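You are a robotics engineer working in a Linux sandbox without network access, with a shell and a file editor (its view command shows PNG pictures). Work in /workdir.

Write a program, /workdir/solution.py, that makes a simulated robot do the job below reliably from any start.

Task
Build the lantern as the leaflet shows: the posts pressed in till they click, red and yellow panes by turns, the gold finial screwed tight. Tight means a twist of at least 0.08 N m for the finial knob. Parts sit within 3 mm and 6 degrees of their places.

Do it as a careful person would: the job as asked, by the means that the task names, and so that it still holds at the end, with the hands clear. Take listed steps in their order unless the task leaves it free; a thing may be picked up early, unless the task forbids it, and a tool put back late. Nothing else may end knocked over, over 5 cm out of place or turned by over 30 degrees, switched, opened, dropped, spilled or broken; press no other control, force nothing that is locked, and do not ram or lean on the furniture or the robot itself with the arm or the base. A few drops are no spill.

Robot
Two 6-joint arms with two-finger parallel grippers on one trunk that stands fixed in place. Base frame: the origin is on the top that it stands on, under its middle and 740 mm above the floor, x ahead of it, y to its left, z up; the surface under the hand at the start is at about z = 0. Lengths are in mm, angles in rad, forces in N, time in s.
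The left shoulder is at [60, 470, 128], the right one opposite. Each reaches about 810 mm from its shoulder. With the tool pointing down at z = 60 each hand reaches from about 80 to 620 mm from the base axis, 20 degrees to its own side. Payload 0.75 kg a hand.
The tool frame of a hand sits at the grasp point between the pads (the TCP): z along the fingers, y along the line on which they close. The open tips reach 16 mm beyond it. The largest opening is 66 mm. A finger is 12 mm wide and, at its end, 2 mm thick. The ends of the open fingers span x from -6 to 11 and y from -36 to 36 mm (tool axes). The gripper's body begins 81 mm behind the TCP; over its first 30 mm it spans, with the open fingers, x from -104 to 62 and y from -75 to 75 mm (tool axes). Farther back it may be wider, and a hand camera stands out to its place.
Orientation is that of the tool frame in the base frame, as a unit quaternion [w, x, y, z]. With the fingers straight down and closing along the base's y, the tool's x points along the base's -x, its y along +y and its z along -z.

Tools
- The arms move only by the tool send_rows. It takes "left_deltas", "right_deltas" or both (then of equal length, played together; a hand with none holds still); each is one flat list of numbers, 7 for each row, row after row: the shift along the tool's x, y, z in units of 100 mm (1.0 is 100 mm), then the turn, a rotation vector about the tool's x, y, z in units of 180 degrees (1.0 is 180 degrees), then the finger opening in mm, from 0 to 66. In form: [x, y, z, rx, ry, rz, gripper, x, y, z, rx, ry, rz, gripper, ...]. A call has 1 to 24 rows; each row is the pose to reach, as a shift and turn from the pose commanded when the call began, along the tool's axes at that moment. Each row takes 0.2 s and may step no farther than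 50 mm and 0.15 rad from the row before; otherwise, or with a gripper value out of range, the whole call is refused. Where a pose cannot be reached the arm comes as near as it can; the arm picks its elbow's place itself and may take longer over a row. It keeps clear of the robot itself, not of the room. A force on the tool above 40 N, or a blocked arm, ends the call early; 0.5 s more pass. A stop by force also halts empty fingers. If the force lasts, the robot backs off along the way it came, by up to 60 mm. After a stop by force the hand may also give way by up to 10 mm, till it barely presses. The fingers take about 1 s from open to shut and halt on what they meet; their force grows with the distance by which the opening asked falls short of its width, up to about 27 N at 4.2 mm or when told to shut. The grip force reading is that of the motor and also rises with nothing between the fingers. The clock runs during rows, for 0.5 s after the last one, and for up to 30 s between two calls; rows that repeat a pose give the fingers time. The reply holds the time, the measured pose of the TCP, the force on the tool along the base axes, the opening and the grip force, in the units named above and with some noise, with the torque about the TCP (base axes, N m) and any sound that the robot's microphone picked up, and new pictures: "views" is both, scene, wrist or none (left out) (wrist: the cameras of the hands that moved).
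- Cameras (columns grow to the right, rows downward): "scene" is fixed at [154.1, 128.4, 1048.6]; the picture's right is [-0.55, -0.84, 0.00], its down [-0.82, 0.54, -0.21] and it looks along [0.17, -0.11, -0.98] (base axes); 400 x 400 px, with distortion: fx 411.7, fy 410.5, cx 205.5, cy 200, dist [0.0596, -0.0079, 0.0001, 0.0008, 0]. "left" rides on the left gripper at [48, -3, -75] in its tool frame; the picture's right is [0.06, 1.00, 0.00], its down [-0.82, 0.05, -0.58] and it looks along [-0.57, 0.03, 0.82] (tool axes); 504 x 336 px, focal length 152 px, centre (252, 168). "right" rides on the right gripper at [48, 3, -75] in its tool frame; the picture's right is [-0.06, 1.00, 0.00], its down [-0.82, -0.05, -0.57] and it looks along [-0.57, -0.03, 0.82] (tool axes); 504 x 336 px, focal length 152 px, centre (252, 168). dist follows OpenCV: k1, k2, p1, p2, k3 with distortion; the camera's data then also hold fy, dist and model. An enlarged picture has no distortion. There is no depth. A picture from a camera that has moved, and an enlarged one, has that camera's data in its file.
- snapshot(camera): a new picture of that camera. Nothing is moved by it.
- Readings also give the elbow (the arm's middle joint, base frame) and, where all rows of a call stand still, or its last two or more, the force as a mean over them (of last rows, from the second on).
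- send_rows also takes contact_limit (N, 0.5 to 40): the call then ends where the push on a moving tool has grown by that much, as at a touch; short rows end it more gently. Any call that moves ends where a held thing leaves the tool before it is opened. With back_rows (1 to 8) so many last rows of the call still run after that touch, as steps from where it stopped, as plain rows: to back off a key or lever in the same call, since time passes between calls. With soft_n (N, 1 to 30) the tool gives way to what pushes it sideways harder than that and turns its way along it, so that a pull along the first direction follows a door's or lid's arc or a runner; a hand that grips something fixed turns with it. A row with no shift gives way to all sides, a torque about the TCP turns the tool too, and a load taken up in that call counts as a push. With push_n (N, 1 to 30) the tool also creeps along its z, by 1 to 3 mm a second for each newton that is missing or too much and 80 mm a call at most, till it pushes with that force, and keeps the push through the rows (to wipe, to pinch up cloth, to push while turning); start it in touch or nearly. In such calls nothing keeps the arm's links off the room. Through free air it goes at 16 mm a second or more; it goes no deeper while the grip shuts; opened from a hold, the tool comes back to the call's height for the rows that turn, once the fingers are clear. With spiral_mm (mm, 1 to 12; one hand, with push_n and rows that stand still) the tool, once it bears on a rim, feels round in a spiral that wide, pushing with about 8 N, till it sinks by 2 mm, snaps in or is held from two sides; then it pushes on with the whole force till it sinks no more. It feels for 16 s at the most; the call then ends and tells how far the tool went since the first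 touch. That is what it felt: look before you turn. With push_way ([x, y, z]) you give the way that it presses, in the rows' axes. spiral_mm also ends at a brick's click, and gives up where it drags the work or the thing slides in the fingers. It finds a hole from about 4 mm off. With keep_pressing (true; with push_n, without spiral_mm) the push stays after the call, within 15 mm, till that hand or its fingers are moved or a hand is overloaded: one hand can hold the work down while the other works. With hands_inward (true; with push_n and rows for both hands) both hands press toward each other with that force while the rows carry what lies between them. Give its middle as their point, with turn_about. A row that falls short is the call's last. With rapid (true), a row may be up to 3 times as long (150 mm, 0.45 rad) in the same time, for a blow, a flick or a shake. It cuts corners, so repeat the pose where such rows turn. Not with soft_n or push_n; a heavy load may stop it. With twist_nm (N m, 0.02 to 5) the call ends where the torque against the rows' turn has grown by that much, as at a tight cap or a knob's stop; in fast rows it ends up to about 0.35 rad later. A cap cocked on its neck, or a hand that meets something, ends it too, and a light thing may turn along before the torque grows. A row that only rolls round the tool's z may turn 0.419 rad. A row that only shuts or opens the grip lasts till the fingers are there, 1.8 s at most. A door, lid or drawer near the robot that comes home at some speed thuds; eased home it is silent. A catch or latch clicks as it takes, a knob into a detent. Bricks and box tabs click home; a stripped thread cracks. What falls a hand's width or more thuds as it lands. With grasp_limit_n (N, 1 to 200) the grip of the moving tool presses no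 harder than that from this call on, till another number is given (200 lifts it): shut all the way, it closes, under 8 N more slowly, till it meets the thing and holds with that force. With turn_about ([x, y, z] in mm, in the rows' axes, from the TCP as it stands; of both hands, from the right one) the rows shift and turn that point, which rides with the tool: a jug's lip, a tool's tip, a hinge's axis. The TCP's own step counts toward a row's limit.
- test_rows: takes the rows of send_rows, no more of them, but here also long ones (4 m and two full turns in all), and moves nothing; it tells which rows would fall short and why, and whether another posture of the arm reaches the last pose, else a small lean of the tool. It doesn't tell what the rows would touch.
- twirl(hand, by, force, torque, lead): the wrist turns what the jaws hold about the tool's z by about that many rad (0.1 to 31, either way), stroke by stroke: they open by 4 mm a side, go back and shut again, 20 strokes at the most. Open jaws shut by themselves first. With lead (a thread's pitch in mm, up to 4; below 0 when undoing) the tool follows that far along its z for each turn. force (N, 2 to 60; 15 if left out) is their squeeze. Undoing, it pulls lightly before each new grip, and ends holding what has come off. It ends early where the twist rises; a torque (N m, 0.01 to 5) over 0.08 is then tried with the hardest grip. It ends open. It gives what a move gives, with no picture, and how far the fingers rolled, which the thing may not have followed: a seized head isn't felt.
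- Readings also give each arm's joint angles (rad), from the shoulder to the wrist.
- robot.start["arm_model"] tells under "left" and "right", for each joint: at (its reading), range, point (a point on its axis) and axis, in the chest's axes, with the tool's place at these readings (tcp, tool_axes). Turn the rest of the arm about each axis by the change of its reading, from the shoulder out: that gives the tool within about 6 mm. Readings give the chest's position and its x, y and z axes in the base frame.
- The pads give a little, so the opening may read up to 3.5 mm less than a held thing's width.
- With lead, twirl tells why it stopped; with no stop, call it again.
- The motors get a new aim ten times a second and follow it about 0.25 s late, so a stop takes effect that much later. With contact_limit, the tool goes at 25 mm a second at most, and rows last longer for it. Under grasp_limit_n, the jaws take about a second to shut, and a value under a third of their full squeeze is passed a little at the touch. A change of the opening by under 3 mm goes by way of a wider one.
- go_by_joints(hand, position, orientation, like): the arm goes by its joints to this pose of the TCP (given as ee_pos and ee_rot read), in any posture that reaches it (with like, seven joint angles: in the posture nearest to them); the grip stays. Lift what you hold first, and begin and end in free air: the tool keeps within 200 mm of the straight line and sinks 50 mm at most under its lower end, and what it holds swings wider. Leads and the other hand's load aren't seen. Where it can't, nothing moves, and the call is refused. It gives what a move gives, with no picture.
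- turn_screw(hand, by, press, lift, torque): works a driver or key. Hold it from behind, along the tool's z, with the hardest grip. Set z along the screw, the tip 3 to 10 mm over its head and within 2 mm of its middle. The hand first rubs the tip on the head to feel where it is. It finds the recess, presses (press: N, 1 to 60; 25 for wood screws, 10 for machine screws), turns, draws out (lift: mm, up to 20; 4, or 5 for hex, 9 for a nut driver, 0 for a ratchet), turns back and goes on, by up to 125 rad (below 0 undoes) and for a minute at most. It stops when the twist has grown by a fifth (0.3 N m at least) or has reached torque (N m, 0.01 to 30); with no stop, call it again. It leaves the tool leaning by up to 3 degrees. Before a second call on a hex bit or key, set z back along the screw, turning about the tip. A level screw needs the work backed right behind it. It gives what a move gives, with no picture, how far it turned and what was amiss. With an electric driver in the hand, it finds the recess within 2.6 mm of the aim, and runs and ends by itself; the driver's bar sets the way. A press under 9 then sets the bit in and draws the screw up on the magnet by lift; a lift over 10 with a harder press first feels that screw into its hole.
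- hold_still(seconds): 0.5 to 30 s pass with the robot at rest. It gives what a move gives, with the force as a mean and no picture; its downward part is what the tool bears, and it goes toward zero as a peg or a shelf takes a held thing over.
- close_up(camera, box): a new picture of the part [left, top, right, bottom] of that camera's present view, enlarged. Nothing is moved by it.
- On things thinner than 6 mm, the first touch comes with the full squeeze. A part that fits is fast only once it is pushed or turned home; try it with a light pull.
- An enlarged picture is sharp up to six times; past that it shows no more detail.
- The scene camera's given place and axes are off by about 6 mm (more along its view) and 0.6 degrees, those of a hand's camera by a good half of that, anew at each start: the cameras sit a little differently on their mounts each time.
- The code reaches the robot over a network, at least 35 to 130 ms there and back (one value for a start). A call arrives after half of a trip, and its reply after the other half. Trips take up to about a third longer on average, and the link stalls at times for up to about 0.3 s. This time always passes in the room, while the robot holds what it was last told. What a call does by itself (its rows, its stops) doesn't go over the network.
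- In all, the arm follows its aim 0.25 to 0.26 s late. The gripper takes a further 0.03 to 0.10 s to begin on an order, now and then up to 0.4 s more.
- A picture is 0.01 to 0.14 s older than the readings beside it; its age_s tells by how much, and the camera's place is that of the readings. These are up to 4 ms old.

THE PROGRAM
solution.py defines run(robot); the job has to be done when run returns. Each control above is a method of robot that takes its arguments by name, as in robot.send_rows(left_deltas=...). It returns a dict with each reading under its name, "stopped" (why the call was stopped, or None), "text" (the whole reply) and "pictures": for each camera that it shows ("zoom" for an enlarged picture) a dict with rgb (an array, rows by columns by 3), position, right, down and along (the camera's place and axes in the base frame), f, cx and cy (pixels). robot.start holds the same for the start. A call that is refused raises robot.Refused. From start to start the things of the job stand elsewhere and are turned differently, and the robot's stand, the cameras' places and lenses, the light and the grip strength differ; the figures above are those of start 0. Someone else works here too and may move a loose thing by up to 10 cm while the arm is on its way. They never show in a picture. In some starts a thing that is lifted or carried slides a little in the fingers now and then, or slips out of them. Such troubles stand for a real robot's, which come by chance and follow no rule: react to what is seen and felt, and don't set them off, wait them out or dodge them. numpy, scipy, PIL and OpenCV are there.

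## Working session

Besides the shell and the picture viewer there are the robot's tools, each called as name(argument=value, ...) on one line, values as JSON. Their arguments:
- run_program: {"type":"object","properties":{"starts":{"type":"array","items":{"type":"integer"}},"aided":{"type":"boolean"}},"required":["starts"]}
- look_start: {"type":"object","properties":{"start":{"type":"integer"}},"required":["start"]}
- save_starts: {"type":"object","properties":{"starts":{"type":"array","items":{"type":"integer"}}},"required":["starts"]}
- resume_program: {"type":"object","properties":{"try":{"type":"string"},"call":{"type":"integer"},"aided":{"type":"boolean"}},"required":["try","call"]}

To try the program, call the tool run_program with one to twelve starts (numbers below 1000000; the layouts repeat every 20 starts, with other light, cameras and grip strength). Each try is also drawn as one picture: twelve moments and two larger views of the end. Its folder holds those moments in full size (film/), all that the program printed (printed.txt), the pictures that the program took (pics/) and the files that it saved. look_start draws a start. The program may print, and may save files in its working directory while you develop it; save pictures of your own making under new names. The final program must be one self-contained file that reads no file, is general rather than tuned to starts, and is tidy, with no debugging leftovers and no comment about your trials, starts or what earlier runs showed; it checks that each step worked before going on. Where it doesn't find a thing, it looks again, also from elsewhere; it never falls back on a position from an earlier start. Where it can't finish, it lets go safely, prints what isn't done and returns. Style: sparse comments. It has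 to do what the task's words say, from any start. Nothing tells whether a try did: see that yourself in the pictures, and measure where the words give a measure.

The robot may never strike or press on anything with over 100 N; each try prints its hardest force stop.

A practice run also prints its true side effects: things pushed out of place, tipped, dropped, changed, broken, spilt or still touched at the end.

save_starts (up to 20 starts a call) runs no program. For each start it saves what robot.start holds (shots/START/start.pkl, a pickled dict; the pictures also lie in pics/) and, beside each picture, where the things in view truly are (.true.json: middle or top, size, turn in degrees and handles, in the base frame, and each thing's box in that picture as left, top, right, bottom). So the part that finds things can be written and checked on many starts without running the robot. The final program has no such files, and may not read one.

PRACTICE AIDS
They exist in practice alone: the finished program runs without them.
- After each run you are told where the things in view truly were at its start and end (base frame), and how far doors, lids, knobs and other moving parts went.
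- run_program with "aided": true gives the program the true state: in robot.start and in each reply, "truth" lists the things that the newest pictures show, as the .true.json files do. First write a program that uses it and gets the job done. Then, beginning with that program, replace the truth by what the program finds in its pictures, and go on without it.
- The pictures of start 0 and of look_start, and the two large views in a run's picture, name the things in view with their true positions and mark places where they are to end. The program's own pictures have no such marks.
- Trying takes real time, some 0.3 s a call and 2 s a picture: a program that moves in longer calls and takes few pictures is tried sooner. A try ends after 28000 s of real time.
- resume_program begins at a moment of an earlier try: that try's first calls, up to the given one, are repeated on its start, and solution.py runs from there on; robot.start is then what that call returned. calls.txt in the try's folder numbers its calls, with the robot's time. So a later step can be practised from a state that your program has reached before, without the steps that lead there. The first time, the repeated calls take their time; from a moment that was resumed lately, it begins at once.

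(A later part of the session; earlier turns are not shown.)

View /workdir/dev/a.png

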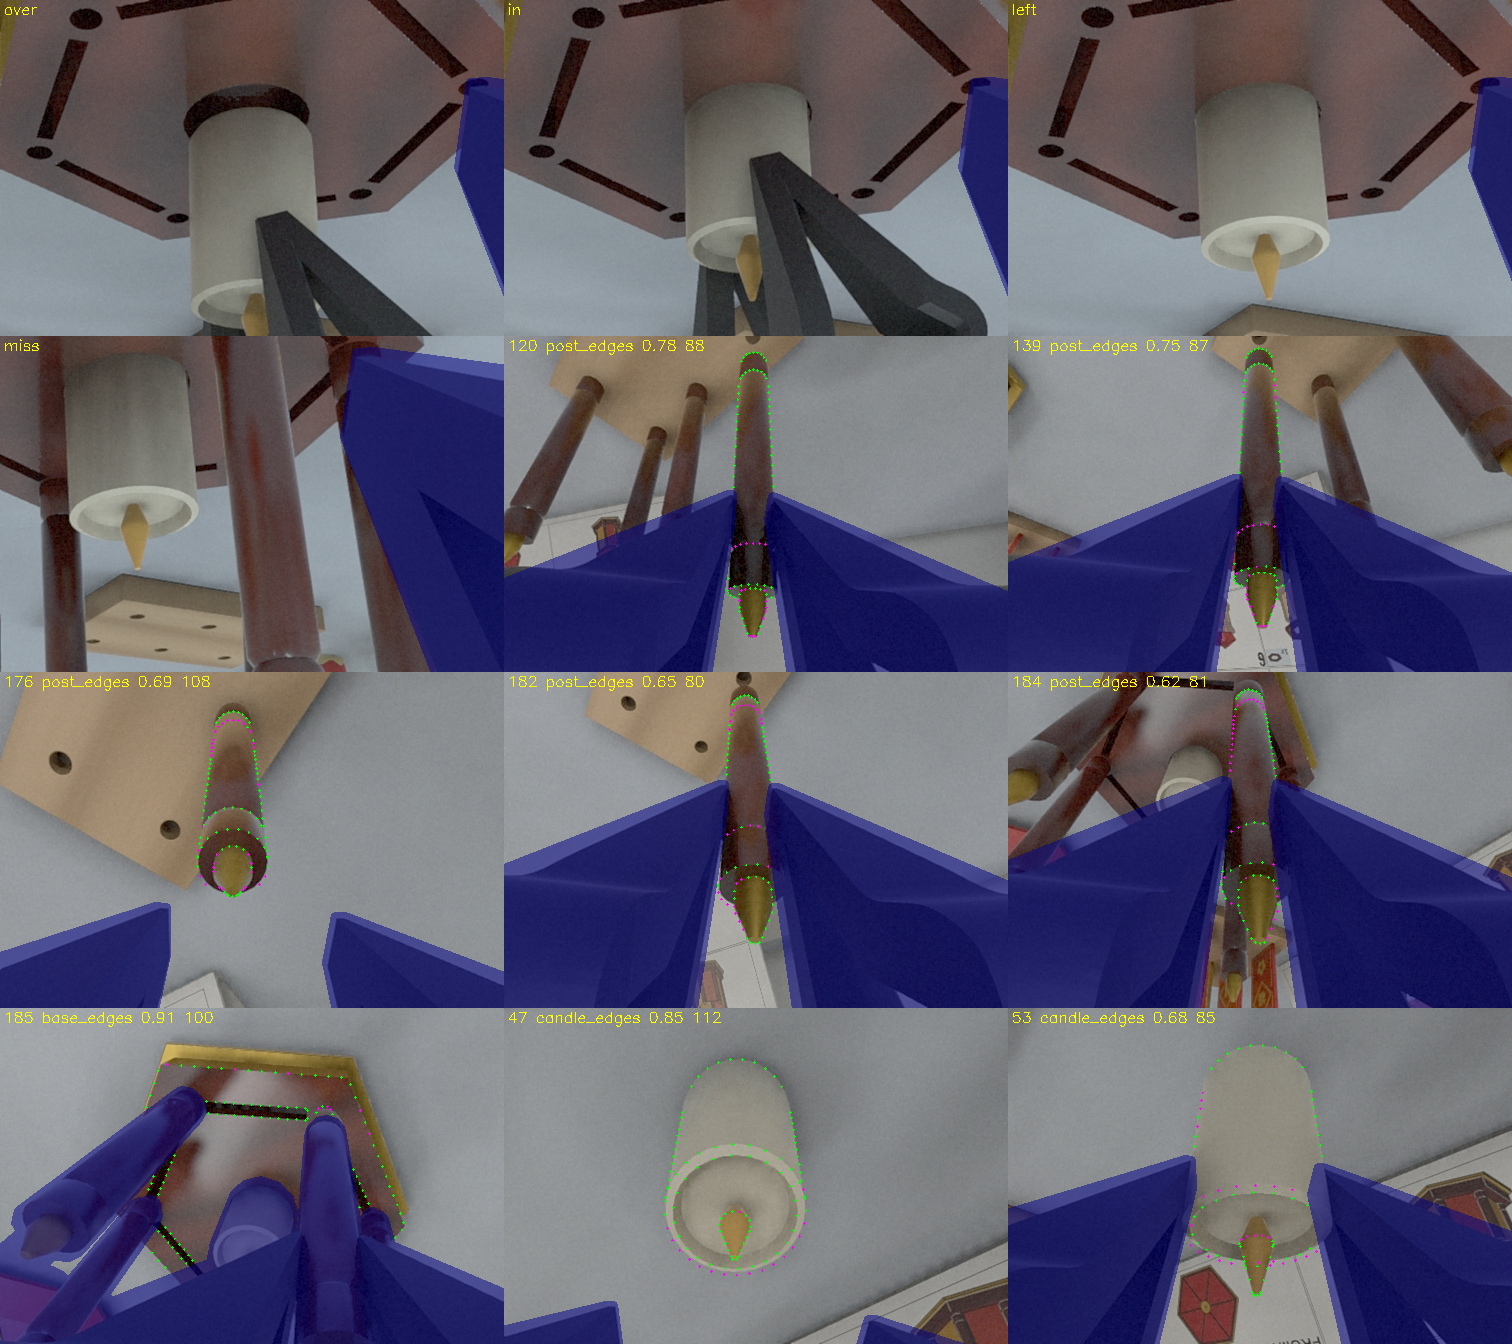

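```bash
cd /workdir; ls; ls dev dev/parts runs; wc -l dev/parts/*.py; cat dev/parts/00_head.py dev/parts/10_arm.py
```

```text
__pycache__
dev
pics
runs
shots
solution.py
start0
dev:
__pycache__
a.png
basepos.py
build.sh
cal.pkl
d005.pkl
dbg.py
e1.py
e10.py
e11.py
e12.py
e13.py
e14.py
e15.py
e16.py
e2.py
e3.py
e4.py
e5.py
e6.py
e7.py
e8.py
e9.py
harness.py
kin.py
lib.py
logger.py
mont.py
parts
parts_old1
scenes0.png
scenes1.png
tools.py
truth.py
vis0.py
x1.py
x2.py
x3.py
x4.py
x5.py
x6.py
x7.py
xc.py

dev/parts:
00_head.py
10_arm.py
20_vision.py
30_shapes.py
40_room.py
50_spot.py
60_job.py
70_handle.py

runs:
002_start1
003_start5
004_start5
005_start5
006_start0
006_start1
006_start11
006_start3
007_start2
007_start4
008_start2
009_start0
010_start0
011_start0
012_start0
013_start0
014_start0
015_start0
   84 dev/parts/00_head.py
  278 dev/parts/10_arm.py
  187 dev/parts/20_vision.py
  153 dev/parts/30_shapes.py
   99 dev/parts/40_room.py
   24 dev/parts/50_spot.py
  103 dev/parts/60_job.py
  122 dev/parts/70_handle.py
 1050 total
"""Builds the New Year lantern: candle, posts, panes, frame, roof, finial.

Lengths are in mm, angles in rad, poses are 4 x 4 matrices in the base frame.
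"""
import cv2
import numpy as np
from scipy.ndimage import gaussian_filter1d
from scipy.optimize import least_squares
from scipy.sparse.csgraph import dijkstra
from scipy.spatial.transform import Rotation

DEG = np.pi / 180
SIXTH = np.pi / 3
UP = np.array([0.0, 0.0, 1.0])


class Trouble(Exception):
    """A step did not work out."""


# ---------------------------------------------------------------- poses

def rot(v):
    return cv2.Rodrigues(np.array(v, float))[0]


def rotvec(R):
    return Rotation.from_matrix(R).as_rotvec()


def pose(p=(0, 0, 0), R=None):
    T = np.eye(4)
    T[:3, 3] = p
    if R is not None:
        T[:3, :3] = R
    return T


def flat(x, y, z=0.0, yaw=0.0):
    return pose((x, y, z), rot(UP * yaw))


def inv(T):
    return pose(-T[:3, :3].T @ T[:3, 3], T[:3, :3].T)


def step(x):
    return pose(x[:3], rot(x[3:]))


def gap_between(A, B):
    """Shift and turn from pose A to pose B, along A's axes."""
    D = inv(A) @ B
    return np.r_[D[:3, 3], rotvec(D[:3, :3])]


def apply(T, P):
    return np.asarray(P, float) @ T[:3, :3].T + T[:3, 3]


def raised(T, dz):
    return pose(UP * dz) @ T


def yaw_of(T):
    return np.arctan2(T[1, 0], T[0, 0])


def wrap(a, period=2 * np.pi):
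    return (a + period / 2) % period - period / 2


def polar(r, a, z=0.0):
    return np.array([r * np.cos(a), r * np.sin(a), z])


def pointing(p, heading, lean=0.0):
    """Tool pose whose camera looks toward `heading`, the fingers leaning that way."""
    return pose(p, rot(UP * heading) @ np.diag([-1.0, 1, -1]) @ rot((0, -lean, 0)))


def norm(v):
    return np.linalg.norm(v, axis=-1)


# ---------------------------------------------------------------- arms

JOINTS = [0, 1, 3, 4, 5, 6]
STIFFNESS = np.array([43, 265, 227, 78, 37, 10.4])
FRICTION = np.array([2.2, 4.35, 8.3, 2.7, 2.7, 2.0]) * 1e-3
MASSES = np.array([0.56, 0.69, 0.02, 0.05])
FULL_OPEN = 66.0
PADS = np.array([3.0, 0.0, 10.0])
FINGER = np.array([(8.2, 0, 18), (-1.7, 0, 18), (-1.7, 2, 18), (8.2, 2, 18),
                   (26, 6, -60), (-30, 6, -60), (-30, 36, -60), (26, 36, -60)])


class Arm:
    """One arm: its kinematics as read, its calibration, and a servo for its soft joints."""

    def __init__(self, robot, hand):
        self.robot, self.hand = robot, hand
        start = robot.start
        model = start["arm_model"][hand]
        chest = np.array(start[hand + "_ee_pos"]) - model["tcp"]
        self.at = np.array(model["at"])[JOINTS]
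        self.limits = np.array(model["range"])[JOINTS] + (0.08, -0.08)
        self.limits[2, 0] = 0.25
        self.points = np.array(model["point"])[JOINTS] + chest
        self.axes = np.array(model["axis"])[JOINTS]
        self.axes /= norm(self.axes)[:, None]
        self.cross = np.array([np.cross(np.eye(3), a) for a in self.axes])
        self.home = pose(model["tcp"] + chest,
                         Rotation.from_matrix(np.array(model["tool_axes"]).T).as_matrix())
        self.shoulder = self.points[1]
        self.side = np.sign(self.shoulder[1])
        self.lens_data = start["pictures"][hand]
        self.mount = inv(self.home) @ camera_pose(self.lens_data)
        self.lens = self.mount.copy()
        self.error = np.zeros(15)
        self.grip = FULL_OPEN
        self.load, self.hold = None, np.eye(4)
        self.heard = ""
        self.take_in(start)
        self.aim = self.read_pose(self.q + self.sag(self.q))
        self.aim_known = False

    def links(self, q):
        """Each link's displacement from the model's posture; q may be a stack."""
        turn = (q - self.at)[..., None, None]
        R = np.eye(3) + np.sin(turn) * self.cross + (1 - np.cos(turn)) * (self.cross @ self.cross)
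        T = np.zeros(R.shape[:-2] + (4, 4))
        T[..., :3, :3] = R
        T[..., :3, 3] = self.points - (R @ self.points[..., None])[..., 0]
        T[..., 3, 3] = 1
        for i in range(1, 6):
            T[..., i, :, :] = T[..., i - 1, :, :] @ T[..., i, :, :]
        return T

    def read_pose(self, q):
        return self.links(q)[..., 5, :, :] @ self.home

    def camera(self, q, error=None):
        e = self.error if error is None else error
        return pose(e[12:]) @ self.read_pose(q + e[:6]) @ self.mount @ step(e[6:12])

    def tool(self, q=None):
        """Where the fingers truly are."""
        return self.camera(self.q if q is None else q) @ inv(self.lens)

    def screws(self, q):
        T = self.links(q)
        points = (T[:, :3, :3] @ self.points[..., None])[..., 0] + T[:, :3, 3]
        return points, (T[:, :3, :3] @ self.axes[..., None])[..., 0]

    def jacobian(self, q, point):
        points, axes = self.screws(q)
        return np.c_[np.cross(axes, point - points), axes].T

    def solve(self, forward, T, q):
        for _ in range(25):
            F = forward(q)
            miss = np.r_[T[:3, 3] - F[:3, 3], 200 * rotvec(T[:3, :3] @ F[:3, :3].T)]
            if norm(miss) < 0.01:
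                return q
            J = self.jacobian(q, F[:3, 3]) * np.repeat([1, 200], 3)[:, None]
            dq = np.linalg.solve(J.T @ J + np.eye(6), J.T @ miss)
            q = q + dq * min(1, 0.6 / abs(dq).max())
            q[2] = max(q[2], 0.04)
        return None

    def heading(self, p):
        return np.arctan2(p[1] - self.shoulder[1], p[0] - self.shoulder[0])

    def reach(self, T, near=None):
        """Joint angles that put the fingers at T, or None."""
        wrist = apply(T, (0, 0, -norm(self.points[4] - self.home[:3, 3])))
        span = norm(self.points[2] - self.shoulder) + norm(self.points[4] - self.points[2])
        if norm(wrist - self.shoulder) > span + 10:
            return None
        if near is None:
            heading = self.heading(wrist)
            roll = wrap(np.arctan2(-T[0, 1], T[1, 1]) - heading) * self.side
            near = np.array([-heading * self.side, 0.4, 1.1, 0, 1.4, roll])
        q = self.solve(self.tool, T, near)
        if q is None or (q < self.limits[:, 0]).any() or (q > self.limits[:, 1]).any():
            return None
        return q

    def weight_levers(self, q):
        points, axes = self.screws(q)
        hand = apply(self.read_pose(q), [(0, 0, 0), (-100, 0, 0)])
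        lever = [np.cross(axes, c - points)[:, 2] * (np.arange(6) <= last)
                 for c, last in zip((points[2], points[4], *hand), (1, 3, 5, 5))]
        return np.array(lever).T * 9.81e-3

    def sag(self, q):
        """How far the joints' aims lie from q when they just carry the arm."""
        return self.weight_levers(q) @ MASSES / STIFFNESS

    def band(self, q):
        """How far an aim may lead a joint before friction lets it go."""
        return FRICTION + (0, 0.48 * abs(self.sag(q)[1]), 0, 0, 0, 0)

    def take_in(self, reply):
        self.q = np.array(reply[self.hand + "_joint angles"])[JOINTS]
        self.gap = reply[self.hand + "_finger_gap"]
        self.sharpen(np.zeros(3), reply[self.hand + "_ee_pos"])
        self.heard += str(reply.get("heard", ""))

    def sharpen(self, point, read):
        """Refines the rounded joint angles by the read place of a point of the tool."""
        place = apply(self.read_pose(self.q), point)
        J = self.jacobian(self.q, place)[:3]
        self.q = self.q + J.T @ np.linalg.solve(J @ J.T + 4e4 * np.eye(3), read - place)

    def call(self, tool, **arguments):
        try:
            reply = getattr(self.robot, tool)(**arguments)
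        except self.robot.Refused as refusal:
            raise Trouble(f"{tool} refused: {refusal}")
        self.take_in(reply)
        return reply

    def lose_aim(self):
        self.aim = self.read_pose(self.q + self.sag(self.q))
        self.aim_known = False

    def fix_aim(self):
        """Gives an absolute aim, from which the relative rows are then counted."""
        x, y, z, w = Rotation.from_matrix(self.aim[:3, :3]).as_quat()
        self.call("go_by_joints", hand=self.hand, position=self.aim[:3, 3].tolist(),
                  orientation=[w, x, y, z], like=np.insert(self.q, 2, 0).tolist())
        self.aim_known = True

    def send(self, aims, grip=None, **options):
        """Sends joint aims as rows; raises Trouble if the robot stops."""
        self.grip = self.grip if grip is None else grip
        todo = list(self.read_pose(np.array(aims)))
        while todo:
            rows, last = [], self.aim
            while todo and len(rows) < 24:
                d = gap_between(last, todo[0])
                n = int(max(norm(d[:3]) / 48, norm(d[3:]) / 0.145)) + 1
                last = last @ step(d / n) if n > 1 else todo.pop(0)
                d = gap_between(self.aim, last)
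                rows.append([*d[:3] / 100, *d[3:] / np.pi, self.grip])
            reply = self.call("send_rows", **{self.hand + "_deltas": np.ravel(rows).tolist()}, **options)
            self.aim = last
            if reply["stopped"] or "out of reach" in reply["text"]:
                self.lose_aim()
            if reply["stopped"]:
                raise Trouble(f"{self.hand} arm stopped: {reply['stopped']}")

    def follow(self, path, grip=None):
        """Runs through the joint path, leading each joint by its sag and friction."""
        moves = np.diff([self.q, *path], axis=0)
        ways = np.sign(moves) * (abs(moves) > 1e-4)
        ways[:, abs(moves).sum(0) < 4e-4] = 0
        aims = [q + self.sag(q) + self.band(q) * way
                for q, way in zip([self.q, *path], [0.85 * ways[0], *ways])]
        self.send(aims + [aims[-1]] * 2 + [path[-1] + self.sag(path[-1])], grip)

    def give(self, q, point, force):
        """How far the joints' aims must lead q for this point of the tool to exert the force."""
        J = self.jacobian(q, apply(self.tool(q), point))[:3]
        return J.T @ force / 1000 / STIFFNESS

    def press(self, T, point, force, rows=4):
        """Moves to T and then bears straight down with this force, in N, at the point."""
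        path = self.line(T, 3)
        q = path[-1]
        lead = self.sag(q) + self.band(q) * (0, 1, 0, 0, 0, 0)
        load = self.give(q, point, -UP * force)
        self.send([p + lead for p in path] + [q + lead + load * min(k / rows, 1) for k in range(1, rows + 3)])

    def relax(self):
        self.send([self.q + self.sag(self.q)])

    def settle(self, q, point, within, tries=6):
        """Nudges the lighter joints till this point of the tool is where q puts it, seen from above."""
        goal = apply(self.tool(q), point)
        lead = np.zeros(6)
        for _ in range(tries):
            miss = (goal - apply(self.tool(), point))[:2]
            if norm(miss) < within:
                break
            J = self.jacobian(self.q, goal)[:2][:, [0, 4]]
            dq = np.zeros(6)
            dq[[0, 4]] = np.linalg.solve(J, miss)
            dq[[0, 4]] *= abs(dq[[0, 4]]) * norm(J.T) > 0.5 * within
            target = self.q + dq
            self.send([target + self.sag(q) + lead + 0.8 * self.band(q) * np.sign(dq)])
            lead += 0.6 * (target - self.q) * (dq != 0)
        return lead

    def strain(self, tools):
        """How awkward each of these tool poses is for the arm."""
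        wrist = tools[..., :3, 3] - 200 * tools[..., :3, 2] - self.shoulder
        heading = np.arctan2(wrist[..., 1], wrist[..., 0])
        roll = wrap(np.arctan2(-tools[..., 0, 1], tools[..., 1, 1]) - heading)
        aside = tools[..., 1, 2] * np.cos(heading) - tools[..., 0, 2] * np.sin(heading)
        cost = (np.maximum(norm(wrist) - 555, 0) / 25) ** 2 + 0.25 * roll ** 2 + 3 * aside ** 2
        return np.where((norm(wrist) < 599) & (abs(roll) < 2.7), cost, np.inf)

    def spaced(self, corners, pace):
        """Rows along a joint path with these corners, easing in and out of each leg."""
        path = []
        for a, b in zip(corners, corners[1:]):
            probes = self.read_pose(np.linspace(a, b, 5))[:, :3, 3]
            n = int(max(norm(np.diff(probes, axis=0)).sum() / pace, abs(b - a).max() / 0.11)) + 1
            rates = np.minimum(np.minimum(np.arange(1, n + 3), np.arange(n + 2, 0, -1)), 2.5)
            path += [a + (b - a) * s for s in np.cumsum(rates) / rates.sum()]
        return path

    def line(self, T, pace):
        """Joint path on the straight line from here to T."""
        here, q, path = self.tool(), self.q, []
        d = gap_between(here, T)
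        n = int(max(norm(d[:3]) / pace, norm(d[3:]) * 150 / pace)) + 1
        for k in range(1, n + 1):
            q = self.solve(self.tool, here @ step(d * k / n), q)
            if q is None:
                raise Trouble(f"out of the {self.hand} arm's reach")
            path.append(q)
        return path

    def glide(self, T, pace=10.0, **options):
        self.follow(self.line(T, pace), **options)

    def set_grip(self, grip, **options):
        self.send([self.q + self.sag(self.q)], grip, **options)

    def held(self):
        return self.tool() @ self.hold

    def look(self, points):
        """An enlarged view that takes in these points."""
        whole = self.lens_data
        X = apply(inv(self.camera(self.q)), points)
        X = X[X[:, 2] > 10]
        size = np.array(whole["rgb"].shape[1::-1])
        low, high = np.zeros(2), size
        if len(X):
            uv = np.clip((whole["cx"], whole["cy"]) + whole["f"] * X[:, :2] / X[:, 2:], 0, size)
            low, high = uv.min(0), uv.max(0)
        span = size * np.clip(np.ceil(((high - low) / size).max() * 168), 28, 160) / 168
        corner = np.clip((low + high - span) / 2, 0, size - span).round()
        box = [int(round(v)) for v in (*corner, *(corner + span))]
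        picture = self.robot.close_up(camera=self.hand, box=box)["pictures"]["zoom"]
        self.sharpen(self.mount[:3, 3], picture["position"])
        view = View(picture, self.camera(self.q))
        view.q, view.arm, view.tool = self.q, self, self.tool()
        for side in (1, -1):
            view.cover(apply(view.tool, (FINGER + (0, self.gap / 2, 0)) * (1, side, 1)))
        return view


def camera_pose(picture):
    R = np.array([picture["right"], picture["down"], picture["along"]]).T
    return pose(picture["position"], Rotation.from_matrix(R).as_matrix())
```

```bash
cd /workdir; cat dev/parts/20_vision.py dev/parts/30_shapes.py
```

```text
# ---------------------------------------------------------------- edges

# An edge sample is a row: point, tangent, outward direction, and the weights of
# red, green and blue whose sum rises outward (all zero: any contrast).
ANY = (0, 0, 0)
REDDER = (1, 0, 0)
GREYER = (-0.5, 0, 0.5)
LESS_GOLD = (0, -0.5, 0.5)
BRIGHTER = (0.33, 0.34, 0.33)
DARKER = (-0.33, -0.34, -0.33)


def segment(a, b, outward, rise, spacing=4.0, trim=1.0):
    a, b = np.array(a, float), np.array(b, float)
    length = norm(b - a)
    along = np.linspace(trim, length - trim, max(2, int(length / spacing)))[:, None]
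    tangent = (b - a) / length
    return np.c_[a + along * tangent, np.tile(np.r_[tangent, outward, rise], (len(along), 1))]


def outline(corners, rise, spacing=4.0, trim=1.0):
    corners = np.array(corners, float)
    middle = corners.mean(0)
    return np.vstack([segment(a, b, (a + b) / 2 - middle, rise, spacing, trim)
                      for a, b in zip(corners, np.roll(corners, -1, 0))])


def hexagon(radius, z=0.0):
    return np.array([polar(radius, k * SIXTH, z) for k in range(6)])


def arc(middle, radius, rise, n=16, toward=0.0, half=np.pi):
    a = toward + half * (2 * np.arange(n) + 1 - n) / n
    out = np.c_[np.cos(a), np.sin(a), 0 * a]
    return np.c_[middle + radius * out, np.cross(UP, out), out, np.tile(rise, (n, 1))]


def flanks(eye, low, high, rise, spacing=4.0):
    """The two outlines of an upright cone or cylinder between two (radius, z)."""
    toward = np.arctan2(eye[1], eye[0])
    slope = (high[0] - low[0]) / (high[1] - low[1])
    spread = np.arccos(np.clip((low[0] + slope * (eye[2] - low[1])) / norm(eye[:2]), -1, 1))
    return np.vstack([segment(polar(low[0], a, low[1]), polar(high[0], a, high[1]),
                              polar(1, a), rise, spacing, 0.5)
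                      for a in (toward - spread, toward + spread)])


def lathe(eye, profile, rise, spacing):
    """The outline of a turned body with this profile of (radius, z)."""
    radii, heights = np.array(profile, float).T
    edges = np.vstack([arc((0, 0, z), r, rise, int(2 * np.pi * r / spacing) + 4) for r, z in profile]
                      + [flanks(eye, a, b, rise, spacing) for a, b in zip(profile, profile[1:])])
    z = np.r_[heights, np.arange(heights[0], heights[-1], 0.5)]
    along = (z - eye[2]) / (edges[:, 2:3] - eye[2])
    off_axis = norm(eye[:2] + along[..., None] * (edges[:, None, :2] - eye[:2]))
    return edges[(off_axis - np.interp(z, heights, radii)).min(1) > -0.05]


def prism(eye, corners, height, rise, spacing):
    """The outline of a convex upright prism on these corners."""
    ends = np.roll(corners, -1, 0)
    outward = np.cross(ends - corners, UP)
    outward /= norm(outward)[:, None]
    facing = ((eye - corners) * outward).sum(1) > 0
    top, edges = UP * height, []
    for k, (a, b) in enumerate(zip(corners, ends)):
        edges.append(segment(a, b, -UP, rise, spacing) if facing[k]
                     else segment(a + top, b + top, outward[k], rise, spacing))
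        if facing[k] != facing[k - 1]:
            edges.append(segment(a, a + top, outward[k - facing[k]], rise, spacing))
    return np.vstack(edges)


def moved(T, edges):
    R = T[:3, :3].T
    return np.c_[apply(T, edges[:, :3]), edges[:, 3:6] @ R, edges[:, 6:9] @ R, edges[:, 9:]]


class View:
    """A picture and the camera's pose; `covered` marks what the hand hides."""

    def __init__(self, picture, T=None):
        self.rgb = picture["rgb"]
        self.light = (self.rgb.astype(np.float32) / 255) ** 2.2
        self.f = picture["f"]
        self.centre = np.array([picture["cx"], picture["cy"]]) - 0.5
        self.size = np.array(self.rgb.shape[1::-1])
        self.T = camera_pose(picture) if T is None else T
        self.covered = np.zeros(self.rgb.shape[:2], np.uint8)

    def pixels(self, P):
        X = apply(inv(self.T), P)
        return np.where(X[..., 2:] > 3, self.centre + self.f * X[..., :2] / np.maximum(X[..., 2:], 3), -1e4)

    def sample(self, image, uv, outside=0.0):
        uv = np.clip(uv, -1e4, 1e4).astype(np.float32)
        return cv2.remap(image, uv[..., 0], uv[..., 1], cv2.INTER_LINEAR, borderValue=outside)

    def cover(self, P, margin=3):
        uv = self.pixels(P)
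        uv = uv[uv[:, 0] != -1e4]
        if len(uv) > 2:
            hull = cv2.convexHull(np.clip(uv, -2e4, 2e4).astype(np.int32))
            cv2.fillConvexPoly(self.covered, hull, 255)
            cv2.polylines(self.covered, [hull], True, 255, 2 * margin)

    def shows(self, P, border=3):
        uv = self.pixels(P)
        inside = ((uv > border) & (uv < self.size - border - 1)).all(-1)
        return inside & (self.sample(self.covered, uv[None])[0] == 0)

    def find_edges(self, edges, reach):
        """For each sample: the picture's nearest matching edge, its normal, and its strength."""
        uv = self.pixels(edges[:, :3])
        along = self.pixels(edges[:, :3] + 0.05 * edges[:, 3:6]) - uv
        along /= norm(along)[:, None] + 1e-12
        normal = along[:, ::-1] * (-1, 1)
        out = self.pixels(edges[:, :3] + 0.01 * edges[:, 6:9]) - uv
        normal *= np.where((out * normal).sum(1) < 0, -1, 1)[:, None]
        s = np.arange(-reach - 3, reach + 3.1, 0.5)
        line = uv[:, None] + s[:, None] * normal[:, None]
        profile = sum(self.sample(self.light, line + k * along[:, None]) for k in (-1.5, 0, 1.5)) / 3
        level = gaussian_filter1d(profile, 8, axis=1) + 0.008
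        slope = gaussian_filter1d(profile, 1.8, axis=1, order=1)
        rise = edges[:, None, 9:]

        def rate(change):
            return np.where(rise.any(2), (change * rise).sum(2), norm(change) / 1.7)

        score = rate(slope / level[:, [len(s) // 2]])
        peaks = np.zeros_like(score)
        is_peak = (score[:, 1:-1] >= score[:, :-2]) & (score[:, 1:-1] > score[:, 2:])
        peaks[:, 1:-1] = np.where(is_peak, rate(slope / level)[:, 1:-1], 0)
        ranked = np.minimum(peaks, 0.5 * peaks + 0.05) * np.exp(-(s / reach) ** 2) * (abs(s) <= reach)
        best, k = np.clip(ranked.argmax(1), 1, len(s) - 2), np.arange(len(edges))
        a, b, c = score[k, best - 1], score[k, best], score[k, best + 1]
        offset = s[best] + np.clip(0.25 * (a - c) / np.minimum(a - 2 * b + c, -1e-9), -0.5, 0.5)
        return uv + offset[:, None] * normal, normal, peaks[k, best] * (ranked[k, best] > 0)


class Fit:
    """A shape's pose fitted to the edges in some views.

    `doubt` is the spread of the guess (shift and turn along its own axes, or a covariance);
    `slack` is how far, in mm, the edges are looked for at first.
    """

    def __init__(self, views, shape, guess, doubt, slack):
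        doubt = np.array(doubt, float)
        prior = np.linalg.inv(np.diag(doubt ** 2) if doubt.ndim == 1 else doubt)
        self.T = guess
        for shrink in (1, 0.7, 0.45, 0.25, 0.1, 0):
            found = [self.match(view, shape, slack * shrink) for view in views]
            for _ in range(3):
                self.info, pull = np.zeros((6, 6)), np.zeros(6)
                self.seen = self.good = 0
                for match in found:
                    pull += self.weigh(*match)
                pull += prior @ gap_between(guess, self.T)
                self.T = self.T @ step(-np.linalg.solve(self.info + prior, pull))
        self.share = self.good / max(self.seen, 1)
        self.doubt = np.linalg.inv(self.info + prior)

    def match(self, view, shape, slack):
        eye = apply(inv(self.T), view.T[:3, 3])
        edges = shape(eye)
        edges = edges[view.shows(apply(self.T, edges[:, :3]))]
        if not len(edges):
            return view, edges[:, :3], np.zeros((0, 2)), np.zeros((0, 2)), np.zeros(0), 1
        reach = max(2.5, slack * view.f / np.median(norm(edges[:, :3] - eye)))
        return (view, edges[:, :3], *view.find_edges(moved(self.T, edges), reach), reach)

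    def weigh(self, view, points, target, normal, strength, reach):
        C = inv(view.T) @ self.T
        X = apply(C, points)
        X[:, 2] = np.maximum(X[:, 2], 3)
        miss = ((view.centre + view.f * X[:, :2] / X[:, 2:] - target) * normal).sum(1)
        push = np.c_[normal, -(normal * X[:, :2]).sum(1) / X[:, 2]] * view.f / X[:, 2:] @ C[:3, :3]
        J = np.c_[push, np.cross(points, push)]
        weight = np.clip(strength / 0.04 - 0.25, 0, 1) / (1 + (miss / (0.4 * reach)) ** 2) ** 2
        weight *= (2.5 / reach) ** 0.5
        self.info += J.T @ (J * weight[:, None])
        self.seen += len(points)
        self.good += int(((abs(miss) < 1.2) & (strength > 0.02)).sum())
        return J.T @ (weight * miss)



# ---------------------------------------------------------------- shapes

BASE_TOP = 30.0
HOLE_RING = 68.0
SLOT_RING = HOLE_RING * np.cos(SIXTH / 2)


def rectangle(half_x, half_y, z=0.0):
    return np.array([(half_x, half_y, z), (-half_x, half_y, z),
                     (-half_x, -half_y, z), (half_x, -half_y, z)])


def hole_place(k):
    return flat(*polar(HOLE_RING, k * SIXTH), k * SIXTH)


def slot_place(k):
    return flat(*polar(SLOT_RING, (k + 0.5) * SIXTH), (k + 0.5) * SIXTH)


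BASE_EDGES = np.vstack(
    [arc(hole_place(k)[:3, 3], 4.3, REDDER, 12) for k in range(6)]
    + [outline(apply(slot_place(k), rectangle(2.8, 25.45)), REDDER) for k in range(6)]
    + [arc(np.zeros(3), 19.7, ANY, 24), outline(hexagon(88), ANY, 6, 3)])


def base_edges(eye):
    return BASE_EDGES


def finger_edges(gap):
    corners = np.array([(11.29, 10.02, 0), (7.78, 1.62, 18.39), (8.23, -0.07, 17.25),
                        (-1.68, -0.15, 17.16), (-8.11, 1.67, 0)]) + (0, gap / 2, 0)
    sides = [(0, (0, 1, 0)), (2, (0, -1, 0)), (3, (-1, -1, 0))]
    return np.vstack([segment(corners[i] * flip, corners[i + 1] * flip, out * flip, BRIGHTER, 1.5)
                      for i, out in sides for flip in (np.ones(3), np.array([1, -1, 1]))])


def post_edges(eye):
    near = np.arctan2(eye[1], eye[0])
    return np.vstack([flanks(eye, (7.5, 28), (7.5, 116), ANY, 5),
                      flanks(eye, (7.5, 122), (7.5, 134), ANY, 3),
                      arc((0, 0, 10), 7.5, ANY, 9, near, 1.2),
                      arc((0, 0, 26.5), 7.5, DARKER, 9, near, 1.2),
                      arc((0, 0, 121.2), 7.5, DARKER, 9, near, 1.2),
                      arc((0, 0, 134), 7.5, ANY, 16, near, 2.4),
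                      arc((0, 0, 134), 3.95, LESS_GOLD, 6, near, 1.2),
                      flanks(eye, (3.95, 134), (3.95, 139), LESS_GOLD, 1.5),
                      flanks(eye, (3.95, 139), (1.3, 146), LESS_GOLD, 1.5),
                      arc((0, 0, 146), 1.3, LESS_GOLD, 3, near + np.pi, 1.0)])


def pane_edges(eye):
    ends = [segment((-2.5, y, z), (2.5, y, z), out, rise, 0.6, 0.6) for y in (-25, 25)
            for z, out, rise in ((132, (0, y, 0), ANY), (0, -UP, GREYER)) if z or y * eye[1] > 625]
    return np.vstack([prism(eye, rectangle(2.5, 25), 132, GREYER, 3), *ends])


def candle_edges(eye):
    return np.vstack([flanks(eye, (19, 3), (19, 56), ANY, 4), arc((0, 0, 56), 19, ANY, 30),
                      arc((0, 0, 56), 16.6, ANY, 24),
                      arc((0, 0, 0), 19, ANY, 10, np.arctan2(eye[1], eye[0]), 1.0),
                      lathe(eye, [(4.2, 59), (0.8, 72)], GREYER, 2.5)])


def frame_edges(eye):
    inner = hexagon(52)
    walls = [segment(a + lift, b + lift, -(a + b), BRIGHTER, 5, 3)
             for a, b in zip(inner, np.roll(inner, -1, 0))
             for lift in [UP * 14 * ((eye - a) @ (a + b) > 0)]]
    return np.vstack([prism(eye, hexagon(90), 14, BRIGHTER, 6), *walls]
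                     + [arc(polar(HOLE_RING, k * SIXTH, 14), 4.8, BRIGHTER, 10) for k in range(6)])


def roof_edges(eye):
    return np.vstack([outline(hexagon(84, 15), GREYER, 5, 4), outline(hexagon(16.5, 58), ANY, 4, 2)])


def finial_edges(eye):
    profile = [(11.5, 0), (11.5, 10), (10.8, 10.5), (13.4, 14), (13.4, 26), (6, 32.5), (7, 36.5), (2, 43)]
    return lathe(eye, profile, GREYER, 2.0)


def ring_of(radius, n, *solid):
    return [(*polar(radius, 2 * np.pi * k / n)[:2], *solid) for k in range(n)]


def grasps(point, heading, leans, cost=0.0):
    """Tool poses in a part's frame, the pads on `point`, each with what speaks against it."""
    return [(pointing(point, heading, lean * DEG) @ pose(-PADS), cost + ((lean - 5) / 22) ** 2)
            for lean in leans]


class Kind:
    """What is known of a sort of part.

    solids: upright cylinders (x, y, radius, bottom, top) that fill it
    folds: the number of turns about its axis that leave it the same
    rest: its height as laid out; width: its width between the pads
    opening, hover: the fingers' gap and the height from which they go down to it
    """

    def __init__(self, name, edges, solids, folds, rest=0.0, grips=(), width=0, opening=0, hover=0):
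        self.name, self.edges, self.folds, self.rest = name, edges, folds, rest
        self.grips, self.width, self.opening, self.hover = grips, width, opening, hover
        self.solids = np.array(solids, float)
        self.height = self.solids[:, 4].max()
        self.turns = np.array([flat(0, 0, 0, 2 * np.pi * k / folds) for k in range(folds)])
        balls = []
        for x, y, r, low, high in solids:
            inset = min(r, (high - low) / 2)
            n = 1 + int(np.ceil((high - low - 2 * inset) / max(r, 12)))
            balls += [(x, y, z, r) for z in np.linspace(low + inset, high - inset, n)]
        self.balls = np.array(balls)
        self.hulls = [np.array([polar(r * 1.04, a, z) + (x, y, 0) for z in (low, high)
                                for a in np.arange(12) * np.pi / 6]) for x, y, r, low, high in solids]


BASE = Kind("base", base_edges, [(0, 0, 90, -BASE_TOP, 0)], 6, BASE_TOP)
CANDLE = Kind("candle", candle_edges, [(0, 0, 19, 0, 56), (0, 0, 4.5, 56, 72)], 24,
              grips=grasps((0, 0, 42), 0, range(0, 50, 7)), width=38, opening=58, hover=55)
POST = Kind("post", post_edges, [(0, 0, 4, 0, 10), (0, 0, 7.5, 10, 134), (0, 0, 4, 134, 146)], 24, 6.5,
            grasps((0, 0, 108), 0, range(6, 45, 6)) + grasps((0, 0, 124), 0, range(6, 45, 6), 0.5),
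            width=15, opening=30, hover=55)
PANE = Kind("pane", pane_edges, [(0, y, 3.2, 0, 132) for y in np.linspace(-22, 22, 7)], 2, 5,
            grasps((0, 0, 112), np.pi / 2, range(-14, 40, 7)), width=5, opening=20, hover=45)
FRAME = Kind("frame", frame_edges, ring_of(69, 18, 18, 0, 14), 6,
             grips=[grip for turn in (-1, 1) for grip in
                    grasps(polar(61.5, SIXTH / 2, 9.5), (0.5 + 1.5 * turn) * SIXTH, range(0, 30, 7))],
             width=33, opening=52, hover=60)
ROOF = Kind("roof", roof_edges, ring_of(62, 12, 20, 0, 20) + [(0, 0, 45, 0, 35), (0, 0, 18, 35, 70)], 6,
            grips=grasps((0, 0, 52), 0, range(0, 30, 7)), width=28, opening=48, hover=70)
FINIAL = Kind("finial", finial_edges, [(0, 0, 13.5, 0, 43)], 24,
              grips=grasps((0, 0, 21), 0, range(0, 50, 7)), width=27, opening=48, hover=50)


class Thing:
    def __init__(self, kind, T, colour=None):
        self.kind, self.T, self.colour = kind, T, colour
        self.placed = False

    def points(self, grow=0.0):
        P = np.vstack(self.kind.hulls)
        return apply(self.T, P + grow * np.sign(P - P.mean(0)))

    def middle(self):
        return apply(self.T, UP * self.kind.height / 2)

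    def solids(self):
        S = self.kind.solids
        return np.c_[apply(self.T, S[:, :3] * (1, 1, 0))[:, :2], S[:, 2], S[:, 3:] + self.T[2, 3]]
```

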